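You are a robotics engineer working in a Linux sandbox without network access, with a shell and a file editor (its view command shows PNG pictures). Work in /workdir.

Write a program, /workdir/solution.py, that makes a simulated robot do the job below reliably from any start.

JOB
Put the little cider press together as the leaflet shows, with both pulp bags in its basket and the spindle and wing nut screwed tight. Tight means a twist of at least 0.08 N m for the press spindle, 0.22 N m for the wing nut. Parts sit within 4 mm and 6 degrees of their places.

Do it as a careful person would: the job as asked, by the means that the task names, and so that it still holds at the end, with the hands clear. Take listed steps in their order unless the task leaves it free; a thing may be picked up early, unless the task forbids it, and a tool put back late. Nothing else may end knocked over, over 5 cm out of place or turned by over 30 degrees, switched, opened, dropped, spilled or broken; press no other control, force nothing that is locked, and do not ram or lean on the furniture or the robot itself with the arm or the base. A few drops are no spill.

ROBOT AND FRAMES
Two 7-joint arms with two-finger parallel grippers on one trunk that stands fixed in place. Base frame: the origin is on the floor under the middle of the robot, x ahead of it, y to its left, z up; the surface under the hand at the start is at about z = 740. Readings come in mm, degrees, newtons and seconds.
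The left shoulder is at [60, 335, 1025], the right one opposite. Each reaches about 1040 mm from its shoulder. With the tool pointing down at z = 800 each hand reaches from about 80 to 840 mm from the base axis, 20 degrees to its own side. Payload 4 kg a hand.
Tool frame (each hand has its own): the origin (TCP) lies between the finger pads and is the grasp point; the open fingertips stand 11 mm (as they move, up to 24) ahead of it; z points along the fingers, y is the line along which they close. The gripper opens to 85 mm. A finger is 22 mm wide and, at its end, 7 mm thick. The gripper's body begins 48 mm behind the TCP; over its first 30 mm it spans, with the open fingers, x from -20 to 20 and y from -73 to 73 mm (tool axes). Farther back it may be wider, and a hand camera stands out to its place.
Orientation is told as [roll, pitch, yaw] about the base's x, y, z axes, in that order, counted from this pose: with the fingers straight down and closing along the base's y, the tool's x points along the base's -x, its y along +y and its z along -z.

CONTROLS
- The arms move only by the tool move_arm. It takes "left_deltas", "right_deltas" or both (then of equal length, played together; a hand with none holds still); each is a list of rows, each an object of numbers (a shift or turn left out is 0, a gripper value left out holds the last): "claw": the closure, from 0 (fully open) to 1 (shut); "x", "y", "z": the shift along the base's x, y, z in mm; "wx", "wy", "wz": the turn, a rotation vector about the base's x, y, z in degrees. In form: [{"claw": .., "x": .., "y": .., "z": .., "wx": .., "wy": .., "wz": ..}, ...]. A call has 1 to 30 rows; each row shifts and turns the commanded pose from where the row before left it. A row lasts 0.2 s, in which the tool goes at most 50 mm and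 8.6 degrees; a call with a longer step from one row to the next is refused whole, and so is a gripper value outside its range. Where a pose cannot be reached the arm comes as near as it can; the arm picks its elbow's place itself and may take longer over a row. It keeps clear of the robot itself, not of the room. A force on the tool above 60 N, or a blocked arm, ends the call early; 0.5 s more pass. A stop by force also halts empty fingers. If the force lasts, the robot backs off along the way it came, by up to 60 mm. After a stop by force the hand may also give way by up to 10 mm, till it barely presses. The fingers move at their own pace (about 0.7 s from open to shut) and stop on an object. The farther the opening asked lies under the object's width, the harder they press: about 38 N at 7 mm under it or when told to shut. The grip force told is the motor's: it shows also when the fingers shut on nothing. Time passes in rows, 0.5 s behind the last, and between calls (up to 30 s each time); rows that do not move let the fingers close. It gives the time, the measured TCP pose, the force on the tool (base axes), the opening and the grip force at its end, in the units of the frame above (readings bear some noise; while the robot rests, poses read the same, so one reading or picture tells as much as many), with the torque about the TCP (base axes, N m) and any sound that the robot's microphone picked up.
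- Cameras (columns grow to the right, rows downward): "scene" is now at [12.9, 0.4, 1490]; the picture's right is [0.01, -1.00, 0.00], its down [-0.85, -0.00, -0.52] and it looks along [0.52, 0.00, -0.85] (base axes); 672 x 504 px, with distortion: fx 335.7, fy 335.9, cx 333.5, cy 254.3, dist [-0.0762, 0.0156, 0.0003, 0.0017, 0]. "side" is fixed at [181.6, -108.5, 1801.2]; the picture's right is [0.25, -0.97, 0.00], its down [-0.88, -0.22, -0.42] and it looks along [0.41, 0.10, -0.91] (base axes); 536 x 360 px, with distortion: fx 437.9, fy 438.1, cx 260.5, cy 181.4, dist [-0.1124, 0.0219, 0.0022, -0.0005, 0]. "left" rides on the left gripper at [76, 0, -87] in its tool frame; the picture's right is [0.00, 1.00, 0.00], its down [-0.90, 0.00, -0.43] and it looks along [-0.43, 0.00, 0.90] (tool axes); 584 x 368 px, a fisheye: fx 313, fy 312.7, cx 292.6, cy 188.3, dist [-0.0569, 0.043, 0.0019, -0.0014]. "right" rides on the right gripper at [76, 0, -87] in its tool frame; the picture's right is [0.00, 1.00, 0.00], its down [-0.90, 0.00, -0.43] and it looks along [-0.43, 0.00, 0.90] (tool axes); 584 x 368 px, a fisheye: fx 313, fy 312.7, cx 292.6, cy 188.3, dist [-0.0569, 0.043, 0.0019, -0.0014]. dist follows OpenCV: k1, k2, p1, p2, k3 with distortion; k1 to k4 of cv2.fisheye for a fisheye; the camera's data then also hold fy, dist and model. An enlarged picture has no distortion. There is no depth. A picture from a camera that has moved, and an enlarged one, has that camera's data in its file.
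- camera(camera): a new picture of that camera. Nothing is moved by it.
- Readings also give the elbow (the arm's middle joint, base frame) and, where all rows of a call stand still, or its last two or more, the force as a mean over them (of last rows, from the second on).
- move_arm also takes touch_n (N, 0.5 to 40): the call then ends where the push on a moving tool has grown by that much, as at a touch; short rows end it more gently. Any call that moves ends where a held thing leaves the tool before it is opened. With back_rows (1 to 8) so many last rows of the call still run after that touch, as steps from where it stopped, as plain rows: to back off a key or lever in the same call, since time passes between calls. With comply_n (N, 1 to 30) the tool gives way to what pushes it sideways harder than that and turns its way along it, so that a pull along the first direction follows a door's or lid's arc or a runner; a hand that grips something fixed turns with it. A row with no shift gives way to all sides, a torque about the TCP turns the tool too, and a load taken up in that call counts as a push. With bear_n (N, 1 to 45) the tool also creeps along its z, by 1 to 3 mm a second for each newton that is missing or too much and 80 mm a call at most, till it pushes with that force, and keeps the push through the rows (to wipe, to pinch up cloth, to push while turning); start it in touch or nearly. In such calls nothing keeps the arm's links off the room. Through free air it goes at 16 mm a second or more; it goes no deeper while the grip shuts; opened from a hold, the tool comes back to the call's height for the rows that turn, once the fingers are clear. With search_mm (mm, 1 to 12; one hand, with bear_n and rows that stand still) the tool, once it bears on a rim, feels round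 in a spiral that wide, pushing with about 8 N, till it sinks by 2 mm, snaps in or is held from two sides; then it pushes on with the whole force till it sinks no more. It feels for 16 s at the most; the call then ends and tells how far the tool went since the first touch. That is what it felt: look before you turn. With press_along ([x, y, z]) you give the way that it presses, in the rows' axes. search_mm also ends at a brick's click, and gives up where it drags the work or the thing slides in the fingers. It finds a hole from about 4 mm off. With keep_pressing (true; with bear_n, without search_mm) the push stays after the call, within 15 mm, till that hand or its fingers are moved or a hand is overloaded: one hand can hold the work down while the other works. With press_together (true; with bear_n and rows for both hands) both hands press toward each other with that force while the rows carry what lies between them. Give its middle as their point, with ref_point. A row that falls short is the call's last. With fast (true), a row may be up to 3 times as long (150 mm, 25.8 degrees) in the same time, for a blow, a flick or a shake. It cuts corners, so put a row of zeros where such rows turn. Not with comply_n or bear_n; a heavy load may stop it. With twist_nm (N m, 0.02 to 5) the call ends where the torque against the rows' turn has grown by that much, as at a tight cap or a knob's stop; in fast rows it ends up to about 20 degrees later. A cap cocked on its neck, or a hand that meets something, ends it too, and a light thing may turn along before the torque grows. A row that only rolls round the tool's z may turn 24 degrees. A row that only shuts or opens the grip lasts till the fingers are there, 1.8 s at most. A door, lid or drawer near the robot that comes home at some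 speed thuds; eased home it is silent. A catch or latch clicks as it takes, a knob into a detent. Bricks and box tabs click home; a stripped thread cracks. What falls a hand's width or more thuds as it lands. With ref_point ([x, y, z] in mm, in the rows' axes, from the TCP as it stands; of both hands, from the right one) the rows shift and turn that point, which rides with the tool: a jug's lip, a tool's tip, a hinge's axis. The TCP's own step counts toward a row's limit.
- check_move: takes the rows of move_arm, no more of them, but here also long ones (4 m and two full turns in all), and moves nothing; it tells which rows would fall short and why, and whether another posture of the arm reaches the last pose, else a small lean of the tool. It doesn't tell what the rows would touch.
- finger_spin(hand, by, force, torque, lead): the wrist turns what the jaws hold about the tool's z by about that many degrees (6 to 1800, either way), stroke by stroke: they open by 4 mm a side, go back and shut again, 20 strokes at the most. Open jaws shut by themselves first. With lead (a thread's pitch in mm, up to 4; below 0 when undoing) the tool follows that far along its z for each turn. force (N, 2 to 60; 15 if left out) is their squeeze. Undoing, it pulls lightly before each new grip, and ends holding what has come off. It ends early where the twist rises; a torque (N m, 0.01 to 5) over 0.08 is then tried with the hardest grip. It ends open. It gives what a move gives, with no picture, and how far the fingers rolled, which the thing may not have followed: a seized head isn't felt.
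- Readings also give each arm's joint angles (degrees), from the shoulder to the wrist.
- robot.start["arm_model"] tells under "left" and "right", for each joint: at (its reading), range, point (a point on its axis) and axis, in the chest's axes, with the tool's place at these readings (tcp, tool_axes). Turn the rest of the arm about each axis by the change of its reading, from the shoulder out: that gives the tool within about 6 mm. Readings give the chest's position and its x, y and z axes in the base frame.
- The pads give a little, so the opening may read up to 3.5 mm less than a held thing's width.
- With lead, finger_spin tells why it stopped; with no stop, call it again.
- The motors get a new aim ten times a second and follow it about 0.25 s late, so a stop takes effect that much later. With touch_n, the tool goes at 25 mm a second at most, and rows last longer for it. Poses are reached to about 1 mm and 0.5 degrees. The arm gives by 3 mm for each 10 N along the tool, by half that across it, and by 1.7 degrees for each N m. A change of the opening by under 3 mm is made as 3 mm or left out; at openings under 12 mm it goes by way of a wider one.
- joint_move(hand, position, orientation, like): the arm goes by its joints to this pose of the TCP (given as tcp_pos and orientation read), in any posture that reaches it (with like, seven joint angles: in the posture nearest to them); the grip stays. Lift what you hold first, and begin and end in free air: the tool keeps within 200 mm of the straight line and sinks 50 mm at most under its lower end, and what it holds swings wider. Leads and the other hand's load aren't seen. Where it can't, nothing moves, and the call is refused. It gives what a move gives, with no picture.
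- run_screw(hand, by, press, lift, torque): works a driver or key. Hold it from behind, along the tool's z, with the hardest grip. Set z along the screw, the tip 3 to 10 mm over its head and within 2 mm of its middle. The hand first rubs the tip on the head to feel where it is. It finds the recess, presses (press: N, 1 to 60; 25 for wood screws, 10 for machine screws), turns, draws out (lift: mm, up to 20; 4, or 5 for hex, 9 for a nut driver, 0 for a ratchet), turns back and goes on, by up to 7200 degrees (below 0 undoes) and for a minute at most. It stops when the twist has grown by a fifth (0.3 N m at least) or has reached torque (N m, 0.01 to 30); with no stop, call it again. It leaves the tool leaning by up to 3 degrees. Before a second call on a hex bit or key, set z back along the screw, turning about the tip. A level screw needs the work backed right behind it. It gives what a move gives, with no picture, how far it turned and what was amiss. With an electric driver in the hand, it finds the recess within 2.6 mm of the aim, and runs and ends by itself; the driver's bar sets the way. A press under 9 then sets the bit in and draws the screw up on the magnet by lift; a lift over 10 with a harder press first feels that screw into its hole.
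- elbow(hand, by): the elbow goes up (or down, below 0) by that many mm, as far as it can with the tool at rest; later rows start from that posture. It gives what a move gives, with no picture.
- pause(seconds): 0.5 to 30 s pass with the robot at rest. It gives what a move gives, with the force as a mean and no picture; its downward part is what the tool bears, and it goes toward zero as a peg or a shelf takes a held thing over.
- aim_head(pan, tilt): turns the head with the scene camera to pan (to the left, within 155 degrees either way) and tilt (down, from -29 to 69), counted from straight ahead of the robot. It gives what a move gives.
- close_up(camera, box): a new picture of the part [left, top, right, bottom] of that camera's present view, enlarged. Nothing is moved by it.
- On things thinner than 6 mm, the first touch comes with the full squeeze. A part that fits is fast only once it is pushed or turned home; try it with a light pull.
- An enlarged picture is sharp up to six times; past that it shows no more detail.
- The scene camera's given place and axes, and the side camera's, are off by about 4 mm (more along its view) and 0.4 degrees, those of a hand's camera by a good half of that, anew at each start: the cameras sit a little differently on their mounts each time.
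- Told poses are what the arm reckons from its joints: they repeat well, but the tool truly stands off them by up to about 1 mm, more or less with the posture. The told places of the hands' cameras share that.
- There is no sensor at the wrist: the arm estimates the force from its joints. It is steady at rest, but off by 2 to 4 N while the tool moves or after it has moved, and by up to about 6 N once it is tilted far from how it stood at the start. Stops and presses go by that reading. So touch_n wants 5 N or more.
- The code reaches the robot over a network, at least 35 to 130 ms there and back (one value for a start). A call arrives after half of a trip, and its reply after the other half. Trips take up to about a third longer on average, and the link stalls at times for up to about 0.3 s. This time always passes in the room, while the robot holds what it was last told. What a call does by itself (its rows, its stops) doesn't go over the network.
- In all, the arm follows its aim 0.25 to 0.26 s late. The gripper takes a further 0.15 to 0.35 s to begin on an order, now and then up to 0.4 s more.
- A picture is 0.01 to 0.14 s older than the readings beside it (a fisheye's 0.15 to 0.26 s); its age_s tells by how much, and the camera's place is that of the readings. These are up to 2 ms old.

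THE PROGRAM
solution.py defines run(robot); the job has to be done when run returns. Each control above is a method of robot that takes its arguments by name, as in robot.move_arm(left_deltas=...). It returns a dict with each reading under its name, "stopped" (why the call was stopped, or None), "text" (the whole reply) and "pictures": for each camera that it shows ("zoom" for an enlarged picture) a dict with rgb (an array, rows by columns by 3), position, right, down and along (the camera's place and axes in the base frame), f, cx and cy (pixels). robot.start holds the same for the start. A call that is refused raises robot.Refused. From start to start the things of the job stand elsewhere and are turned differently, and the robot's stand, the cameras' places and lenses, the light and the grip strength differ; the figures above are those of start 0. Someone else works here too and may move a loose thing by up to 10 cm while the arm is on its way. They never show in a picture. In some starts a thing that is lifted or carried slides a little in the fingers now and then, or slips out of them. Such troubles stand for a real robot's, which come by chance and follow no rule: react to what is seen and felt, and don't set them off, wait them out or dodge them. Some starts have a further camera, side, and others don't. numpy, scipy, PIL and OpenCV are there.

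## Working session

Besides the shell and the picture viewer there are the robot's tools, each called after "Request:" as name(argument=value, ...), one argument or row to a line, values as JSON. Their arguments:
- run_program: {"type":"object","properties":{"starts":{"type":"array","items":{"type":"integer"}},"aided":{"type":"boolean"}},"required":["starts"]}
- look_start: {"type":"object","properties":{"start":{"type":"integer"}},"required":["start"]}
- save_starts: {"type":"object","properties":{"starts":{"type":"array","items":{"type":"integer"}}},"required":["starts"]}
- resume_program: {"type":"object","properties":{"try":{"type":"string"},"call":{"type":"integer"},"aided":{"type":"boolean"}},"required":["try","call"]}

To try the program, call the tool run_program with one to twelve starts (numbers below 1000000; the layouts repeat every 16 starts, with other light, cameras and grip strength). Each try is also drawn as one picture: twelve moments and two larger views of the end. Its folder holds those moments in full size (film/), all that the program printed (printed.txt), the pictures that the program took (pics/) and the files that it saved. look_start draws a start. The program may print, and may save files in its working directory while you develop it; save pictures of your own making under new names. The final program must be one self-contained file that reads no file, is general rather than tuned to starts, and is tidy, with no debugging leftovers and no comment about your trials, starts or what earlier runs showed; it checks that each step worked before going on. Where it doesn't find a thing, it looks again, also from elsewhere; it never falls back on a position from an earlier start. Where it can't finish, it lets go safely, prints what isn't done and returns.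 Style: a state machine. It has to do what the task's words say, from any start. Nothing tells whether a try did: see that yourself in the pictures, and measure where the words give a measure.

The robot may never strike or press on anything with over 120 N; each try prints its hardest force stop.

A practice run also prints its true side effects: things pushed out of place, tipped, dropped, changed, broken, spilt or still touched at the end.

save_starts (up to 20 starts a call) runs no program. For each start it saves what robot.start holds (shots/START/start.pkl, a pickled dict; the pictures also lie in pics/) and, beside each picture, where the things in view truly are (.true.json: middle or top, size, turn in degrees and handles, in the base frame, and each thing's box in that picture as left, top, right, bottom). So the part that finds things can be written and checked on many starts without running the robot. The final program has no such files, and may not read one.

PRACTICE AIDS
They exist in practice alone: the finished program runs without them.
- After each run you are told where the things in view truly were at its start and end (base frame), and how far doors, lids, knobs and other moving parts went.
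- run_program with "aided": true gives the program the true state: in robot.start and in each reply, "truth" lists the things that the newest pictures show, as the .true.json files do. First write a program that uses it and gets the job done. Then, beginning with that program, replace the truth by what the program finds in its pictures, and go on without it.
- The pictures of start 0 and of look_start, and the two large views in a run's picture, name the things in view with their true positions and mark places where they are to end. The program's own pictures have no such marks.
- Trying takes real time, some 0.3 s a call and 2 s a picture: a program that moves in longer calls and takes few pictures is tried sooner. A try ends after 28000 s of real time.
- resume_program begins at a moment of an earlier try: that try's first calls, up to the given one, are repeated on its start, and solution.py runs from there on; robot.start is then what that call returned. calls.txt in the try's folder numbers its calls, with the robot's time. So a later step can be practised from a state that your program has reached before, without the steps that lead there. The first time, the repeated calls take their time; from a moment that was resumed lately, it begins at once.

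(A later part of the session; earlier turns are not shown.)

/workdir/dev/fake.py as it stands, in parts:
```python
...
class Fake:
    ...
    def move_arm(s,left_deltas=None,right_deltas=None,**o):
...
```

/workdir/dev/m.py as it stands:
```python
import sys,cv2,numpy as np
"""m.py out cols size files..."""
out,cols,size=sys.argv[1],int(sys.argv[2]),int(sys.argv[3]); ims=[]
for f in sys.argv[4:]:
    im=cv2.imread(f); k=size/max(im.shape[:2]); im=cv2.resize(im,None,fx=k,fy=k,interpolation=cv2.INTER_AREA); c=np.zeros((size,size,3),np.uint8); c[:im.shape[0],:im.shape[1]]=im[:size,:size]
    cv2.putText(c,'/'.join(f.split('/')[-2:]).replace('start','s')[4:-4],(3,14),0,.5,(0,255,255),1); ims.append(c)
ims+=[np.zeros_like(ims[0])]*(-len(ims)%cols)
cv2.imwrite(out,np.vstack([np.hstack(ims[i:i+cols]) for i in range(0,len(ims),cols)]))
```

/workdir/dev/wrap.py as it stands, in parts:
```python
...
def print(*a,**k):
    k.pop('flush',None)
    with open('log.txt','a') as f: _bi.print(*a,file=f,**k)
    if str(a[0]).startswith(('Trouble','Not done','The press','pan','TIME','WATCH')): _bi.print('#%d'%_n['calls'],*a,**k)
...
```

```bash
cd /workdir && python3 dev/m.py /tmp/m.png 4 480 runs/026_start45/v0056_load.png runs/026_start45/v0180_load.png runs/026_start33/v0137_load.png runs/026_start33/v0232_load.png runs/026_start39/v0177_load.png runs/026_start39/v0388_load.png runs/026_start39/v0201_load.png runs/026_start45/v0068_load.png; python3 dev/m.py /tmp/m2.png 4 480 runs/026_start8/v0265_find.png runs/026_start36/v0260_find.png runs/026_start45/v0297_find.png runs/026_start33/v0283_find.png runs/026_start8/v0278_pan.png runs/026_start8/v0280_pan.png runs/026_start36/v0275_pan.png runs/026_start39/v0428_pan.png; grep -h "find hoop" runs/026_start{8,36,45,33,39}/log.txt | head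 -30
```

```text
      #265 find hoop 0.90 (722.0 442.8 739.1 yaw 0.0 tilt 0.0)
      #297 find hoop 0.88 (722.5 442.4 739.1 yaw 0.0 tilt 0.0)
      #313 find hoop 0.40 (593.4 80.8 739.1 yaw 0.0 tilt 0.0)
      #315 find hoop 0.59 (528.0 134.8 739.1 yaw 0.0 tilt 0.0)
      #317 find hoop 0.89 (803.2 -631.4 739.1 yaw 0.0 tilt 0.0)
      #319 find hoop 0.88 (538.5 -622.6 739.1 yaw 0.0 tilt 0.0)
      #322 find hoop 0.65 (632.2 148.8 739.1 yaw 0.0 tilt 0.0)
      #324 find hoop 0.72 (583.1 142.8 739.1 yaw 0.0 tilt 0.0)
      #326 find hoop 0.15 (675.1 190.5 739.1 yaw 0.0 tilt 0.0)
      #328 find hoop 0.44 (741.0 374.9 739.1 yaw 0.0 tilt 0.0)
      #260 find hoop 0.83 (650.1 472.4 739.8 yaw 0.0 tilt 0.0)
      #297 find hoop 0.90 (688.2 428.5 739.2 yaw 0.0 tilt 0.0)
      #315 find hoop 0.96 (689.0 430.8 739.2 yaw 0.0 tilt 0.0)
      #331 find hoop 0.00 None
      #333 find hoop 0.57 (561.0 74.8 739.2 yaw 0.0 tilt 0.0)
      #335 find hoop 0.12 (593.9 -104.4 739.2 yaw 0.0 tilt 0.0)
      #337 find hoop 0.52 (298.2 -482.9 739.2 yaw 0.0 tilt 0.0)
      #340 find hoop 0.63 (585.2 91.3 739.2 yaw 0.0 tilt 0.0)
      #342 find hoop 0.96 (594.8 94.8 739.2 yaw 0.0 tilt 0.0)
      #344 find hoop 0.00 None
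      #346 find hoop 0.00 None
      #363 find hoop 0.90 (687.7 428.2 739.2 yaw 0.0 tilt 0.0)
      #283 find hoop 0.88 (667.5 455.8 739.7 yaw 0.0 tilt 0.0)
      #313 find hoop 0.90 (667.4 455.7 739.7 yaw 0.0 tilt 0.0)
      #329 find hoop 0.00 None
      #331 find hoop 0.70 (492.5 104.1 739.7 yaw 0.0 tilt 0.0)
      #333 find hoop 0.92 (688.6 -566.5 739.7 yaw 0.0 tilt 0.0)
      #335 find hoop 0.81 (417.0 -572.3 739.7 yaw 0.0 tilt 0.0)
      #338 find hoop 0.71 (565.7 199.6 739.7 yaw 0.0 tilt 0.0)
      #340 find hoop 0.71 (529.7 232.4 739.7 yaw 0.0 tilt 0.0)
```

View /tmp/m.png

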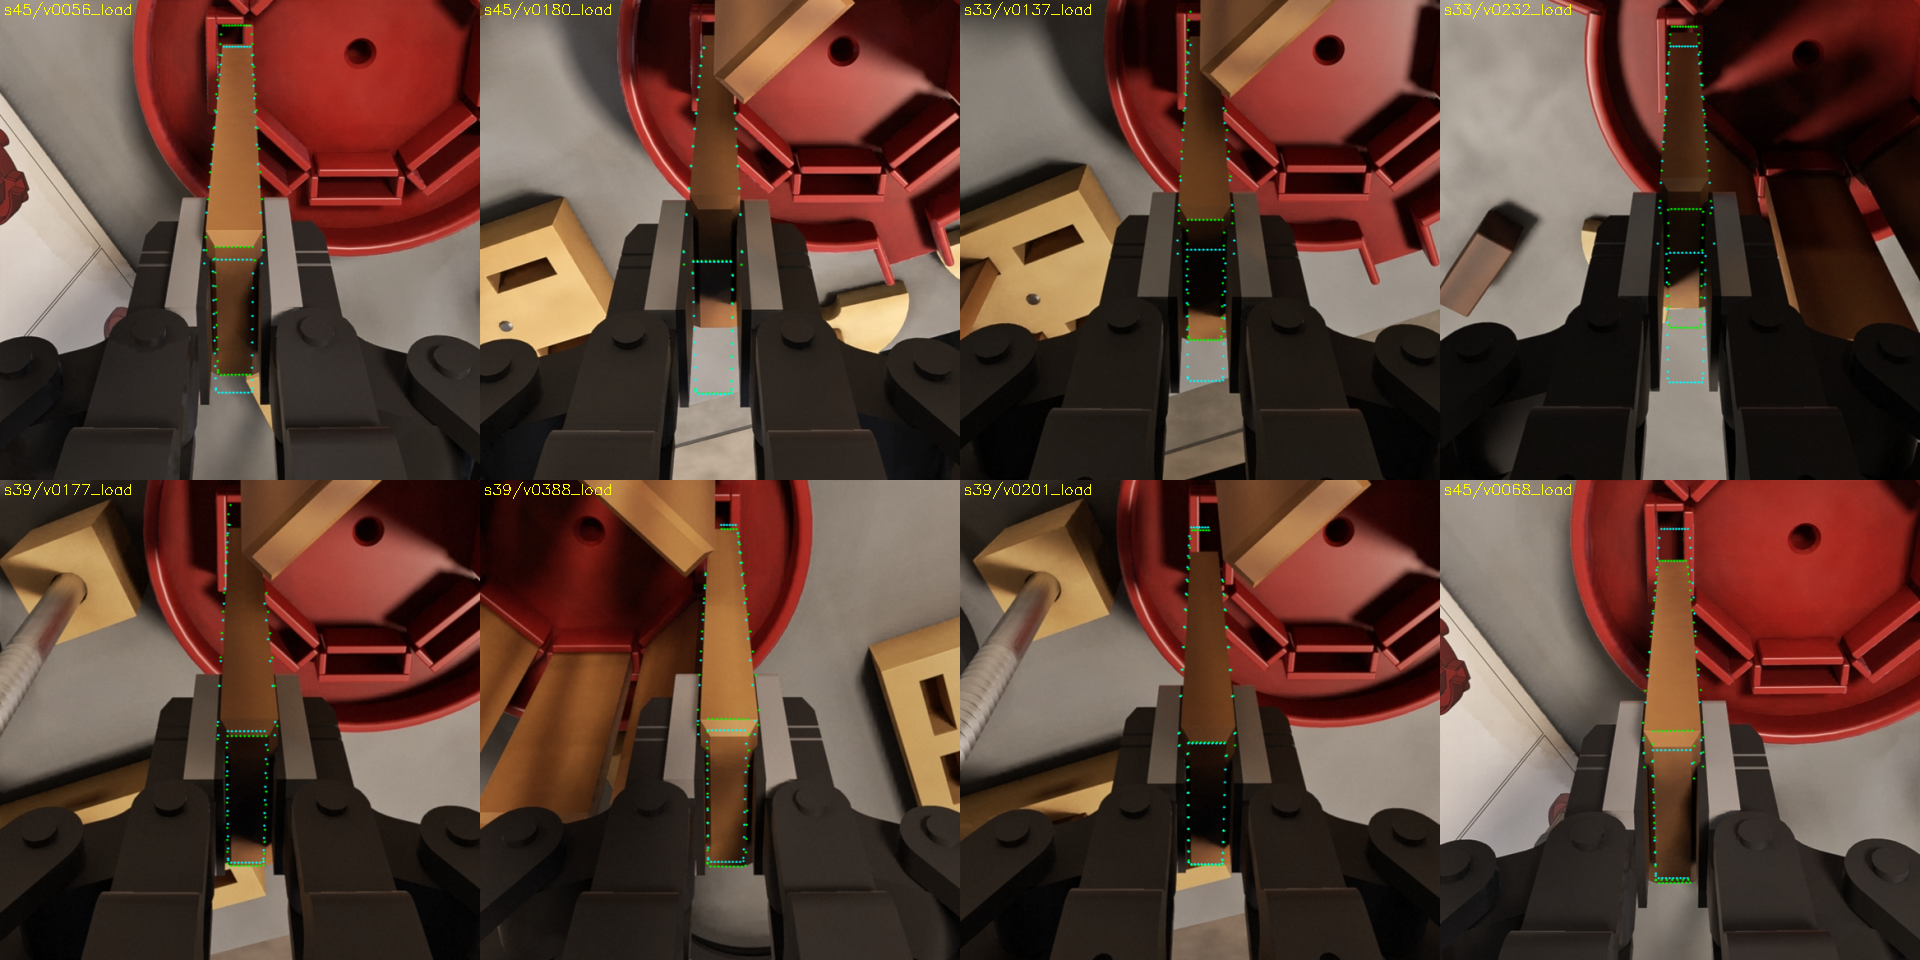

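View /tmp/m2.png

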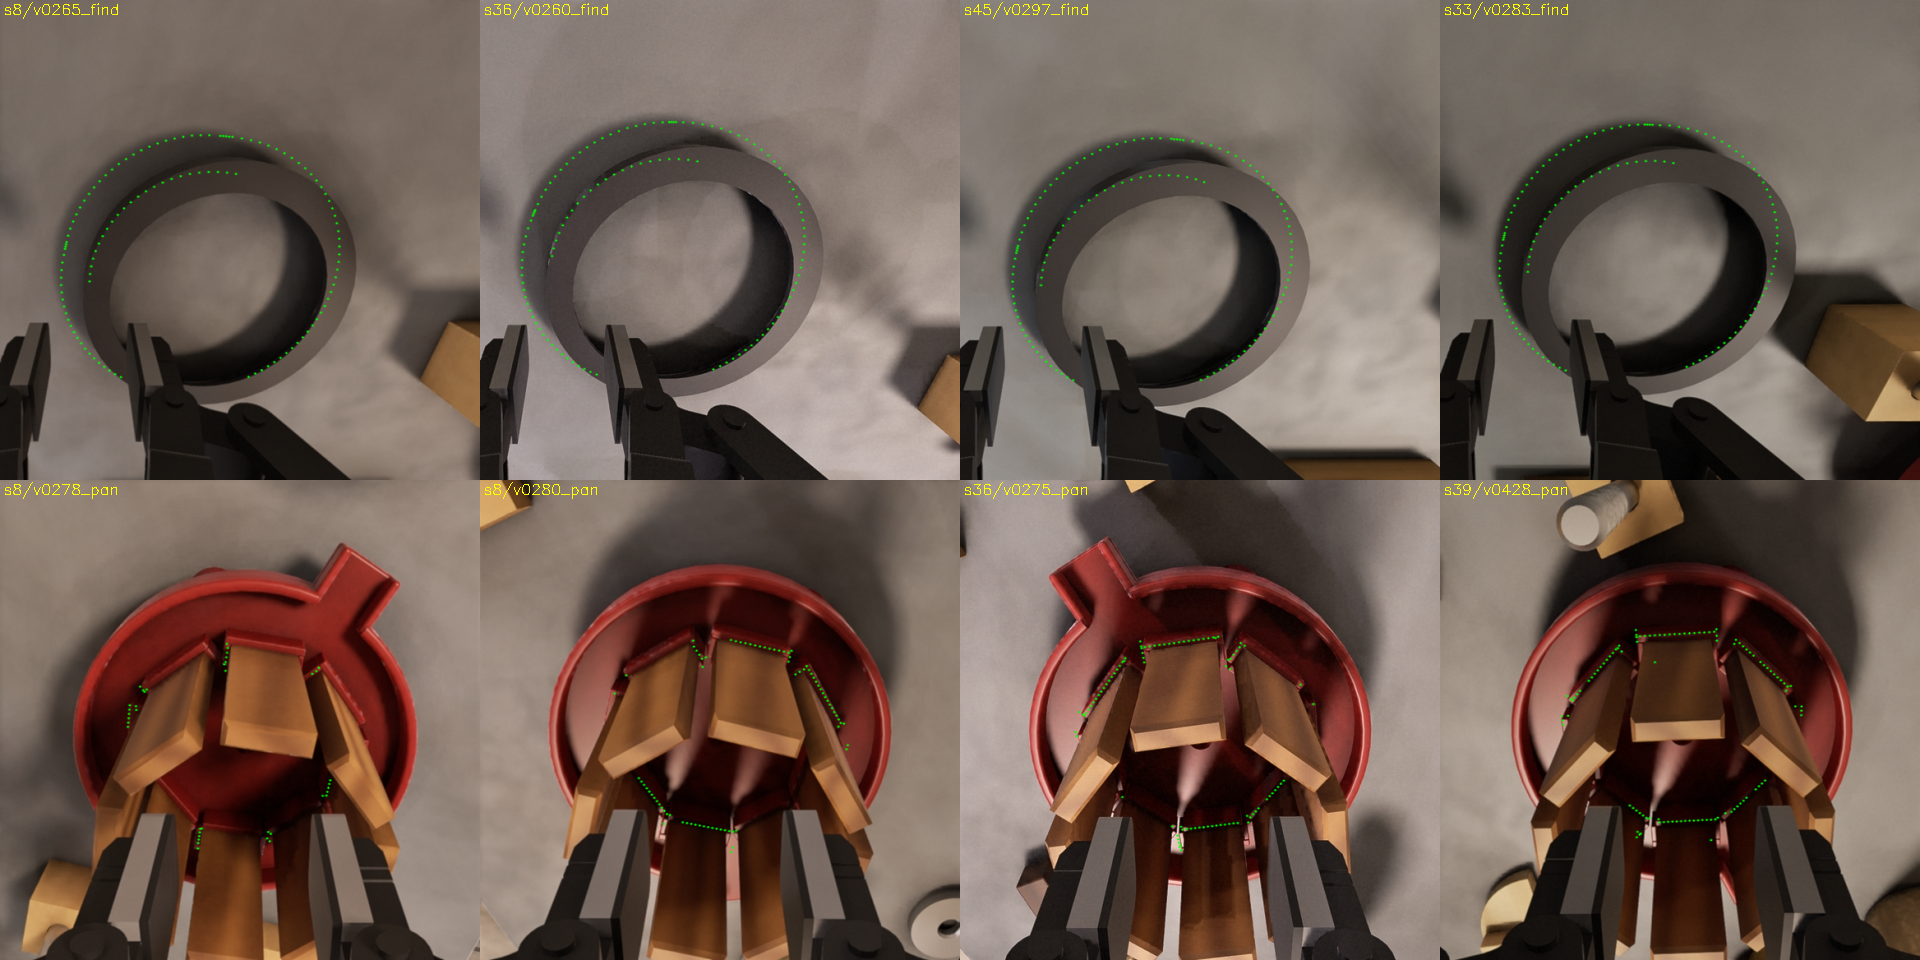

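```bash
cd /workdir && sed -n 12,24p runs/026_start39/log.txt | cut -c1-170; cat > solution.py <<'E'
def run(robot):
    import numpy as np, cv2
    def tr(r): return [(t['centre'],t['yaw'],t['tilt'],t['foot_top_z']) for t in r.get('truth',[]) if 'pan' in t['name']]
    def show(r): print(r['t'],r['left_tcp_pos'],r['left_orientation'],r['left_wrist_force'],r['left_wrist_torque'],r['left_opening'],r['stopped'] and 'STOP',tr(r))
    show(robot.start)
    show(robot.move_arm(left_deltas=[{'x':-4.6,'y':0.8}]*6+[{'x':0}]))
    for i in range(9):
        robot.move_arm(left_deltas=[{'x':-3.9,'y':0.7}]*2+[{'x':0}],touch_n=40)
        r=robot.camera(camera='left'); show(dict(robot.pause(seconds=0.5),truth=r['truth']))
        if i in(1,5): cv2.imwrite('p%d.png'%i,r['pictures']['left']['rgb'][:,:,::-1])
E
```

```text
      #41 pan (667.3 92.5 738.1 yaw 1.8 tilt 0.0) q0.87
      level 739.1 pan (670.1 90.8 739.1 yaw 1.3 tilt 0.0) shift [17.0, 4.9, 0.0] mounts [[-1.38, 0.69, -5.73, 0.03, 0.05, 0.01], [1.98, -1.82, -0.78, 0.06, 0.13, 0.11]]
#41 t77 r84 PULL_PAN 
      #46 stop[l] stopped in row 8 (left hand): the force on the too F[0.6, 0.1, 1.0] T[-0.09, 0.02, -0.14] z799.3 
#51 t104 r112 FIND_PAN 
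      #54 pan (642.9 86.8 739.1 yaw 1.8 tilt 0.0) q0.95
#54 t109 r118 PICK stave left (471.1 233.7 745.1 yaw -0.4 tilt 0.0)
      #57 find rack 1.64 (492.1 309.5 739.1 yaw -0.1 tilt 0.0)
#62 t123 r131 SEAT 
      #69 load [-0.5, 0.4, 0.2] [0.1, 0.0, -0.0] q(0.98, 0.97) TRUE-est [1.0, -0.0, 2.0] yaw -0 tilt 0/0.2
      #70 look_at_pan [-0.7, -0.2, 0.0] [0.0, 0.0, -0.0] q0.92
      #76 stop[l] stopped in row 6 (left hand): the force on the too F[1.5, -0.9, 1.1] T[0.23, -0.02, -0.16] z887.2 
      lower True [0.5, -0.3, 0.0]
```

Request:
resume_program(
  try="026_start2",
  call=47,
  aided=true,
)

```text
start 2: the program ran to its end; ended at 115 s after 28 calls; force stops 0; side effects: cp pan is still touched; picture: runs/027_start2/film.png
truly, at the start (base frame, mm): cider press pan middle [701.0, 79.0, 767.0], turned 82.0 degrees; oak stave middle [516.0, 385.0, 805.0], turned -90.0 degrees; oak stave middle [516.0, 335.0, 805.0], turned -90.0 degrees; oak stave middle [516.0, 285.0, 805.0], turned -90.0 degrees; oak stave middle [516.0, 235.0, 805.0], turned -90.0 degrees; oak stave middle [571.0, 385.0, 805.0], turned -90.0 degrees; oak stave middle [571.0, 335.0, 805.0], turned -90.0 degrees; oak stave middle [571.0, 285.0, 805.0], turned -90.0 degrees; oak stave middle [571.0, 235.0, 805.0], turned -90.0 degrees; basket hoop middle [695.0, 393.0, 749.0], turned -97.0 degrees; pulp bag middle [834.0, -113.0, 792.0], turned 175.0 degrees; half round board middle [721.0, -110.0, 753.0], turned -72.0 degrees; pressing block middle [715.0, -342.0, 752.0], turned 45.0 degrees; pulp bag middle [704.0, -425.0, 792.0], turned -73.0 degrees; half round board middle [530.0, -320.0, 753.0], turned 65.0 degrees; pressing block middle [639.0, -182.0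, 752.0], turned 84.0 degrees
truly, at the end (base frame, mm): cider press pan middle [653.0, 91.0, 767.0], turned 81.0 degrees; oak stave middle [516.0, 385.0, 805.0], turned -90.0 degrees; oak stave middle [516.0, 335.0, 805.0], turned -90.0 degrees; oak stave middle [516.0, 285.0, 805.0], turned -90.0 degrees; oak stave middle [516.0, 235.0, 805.0], turned -90.0 degrees; oak stave middle [571.0, 385.0, 805.0], turned -90.0 degrees; oak stave middle [571.0, 335.0, 805.0], turned -90.0 degrees; oak stave middle [571.0, 285.0, 805.0], turned -90.0 degrees; oak stave middle [571.0, 235.0, 805.0], turned -90.0 degrees; basket hoop middle [695.0, 393.0, 749.0], turned -97.0 degrees; pulp bag middle [834.0, -113.0, 792.0], turned 175.0 degrees; half round board middle [721.0, -110.0, 753.0], turned -72.0 degrees; pressing block middle [715.0, -342.0, 752.0], turned 45.0 degrees; pulp bag middle [704.0, -425.0, 792.0], turned -73.0 degrees; half round board middle [530.0, -320.0, 753.0], turned 65.0 degrees; pressing block middle [639.0, -182.0, 752.0], turned 84.0 degrees
91.3 [689.1, 79.7, 804.6] [0.2, 0.4, 172.9] [-1.3, 0.5, -0.1] [-0.09, -0.22, 0.03] 0.0 None [([701.0, 79.0, 767.0], 82.0, 0, [740.0, 794.0])]
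93.3 [661.6, 85.0, 803.6] [0.2, 0.4, 172.9] [0.0, 1.8, 1.2] [-0.2, 0.09, -0.07] 0.0 None [([701.0, 79.0, 767.0], 82.0, 0, [740.0, 794.0])]
95.7 [654.0, 86.0, 803.8] [0.3, 0.5, 172.9] [0.7, -0.7, -0.6] [-0.12, -0.01, 0.06] 0.0 None [([701.0, 79.0, 767.0], 82.0, 0, [740.0, 794.0])]
98.0 [653.7, 86.2, 804.1] [0.5, 1.5, 172.9] [15.2, -4.5, -5.1] [-0.27, -0.15, 0.08] 0.0 None [([701.0, 79.0, 767.0], 82.0, 0, [740.0, 794.0])]
100.4 [647.8, 87.1, 806.5] [0.6, 1.9, 173.0] [16.9, -6.1, -2.6] [-0.22, -0.31, 0.01] 0.0 None [([696.0, 81.0, 767.0], 82.0, 0, [740.0, 794.0])]
102.8 [641.5, 88.9, 808.0] [0.5, 2.2, 173.0] [17.2, -5.7, 0.0] [-0.3, -0.56, -0.1] 0.0 None [([690.0, 83.0, 767.0], 82.0, 0, [740.0, 794.0])]
105.1 [634.4, 90.9, 808.7] [0.5, 2.4, 173.1] [20.3, -6.4, 0.7] [-0.01, -0.3, -0.07] 0.0 None [([683.0, 84.0, 767.0], 82.0, 0, [740.0, 794.0])]
107.5 [627.0, 92.8, 809.4] [0.5, 2.3, 173.2] [19.4, -4.9, 0.4] [-0.04, -0.46, -0.09] 0.0 None [([676.0, 86.0, 767.0], 81.0, 0, [740.0, 794.0])]
109.9 [620.0, 94.5, 809.4] [0.4, 2.4, 173.2] [18.3, -3.4, 2.3] [-0.11, -0.67, -0.2] 0.0 None [([669.0, 88.0, 767.0], 81.0, 0, [740.0, 794.0])]
112.2 [612.3, 96.2, 809.5] [0.4, 2.4, 173.2] [19.5, -4.4, 1.4] [0.06, -0.4, -0.06] 0.0 None [([661.0, 89.0, 767.0], 81.0, 0, [740.0, 794.0])]
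114.6 [604.7, 97.6, 809.5] [0.4, 2.4, 173.3] [19.4, -4.6, 0.6] [0.06, -0.39, 0.16] 0.0 None [([653.0, 91.0, 767.0], 81.0, 0, [740.0, 794.0])]
```

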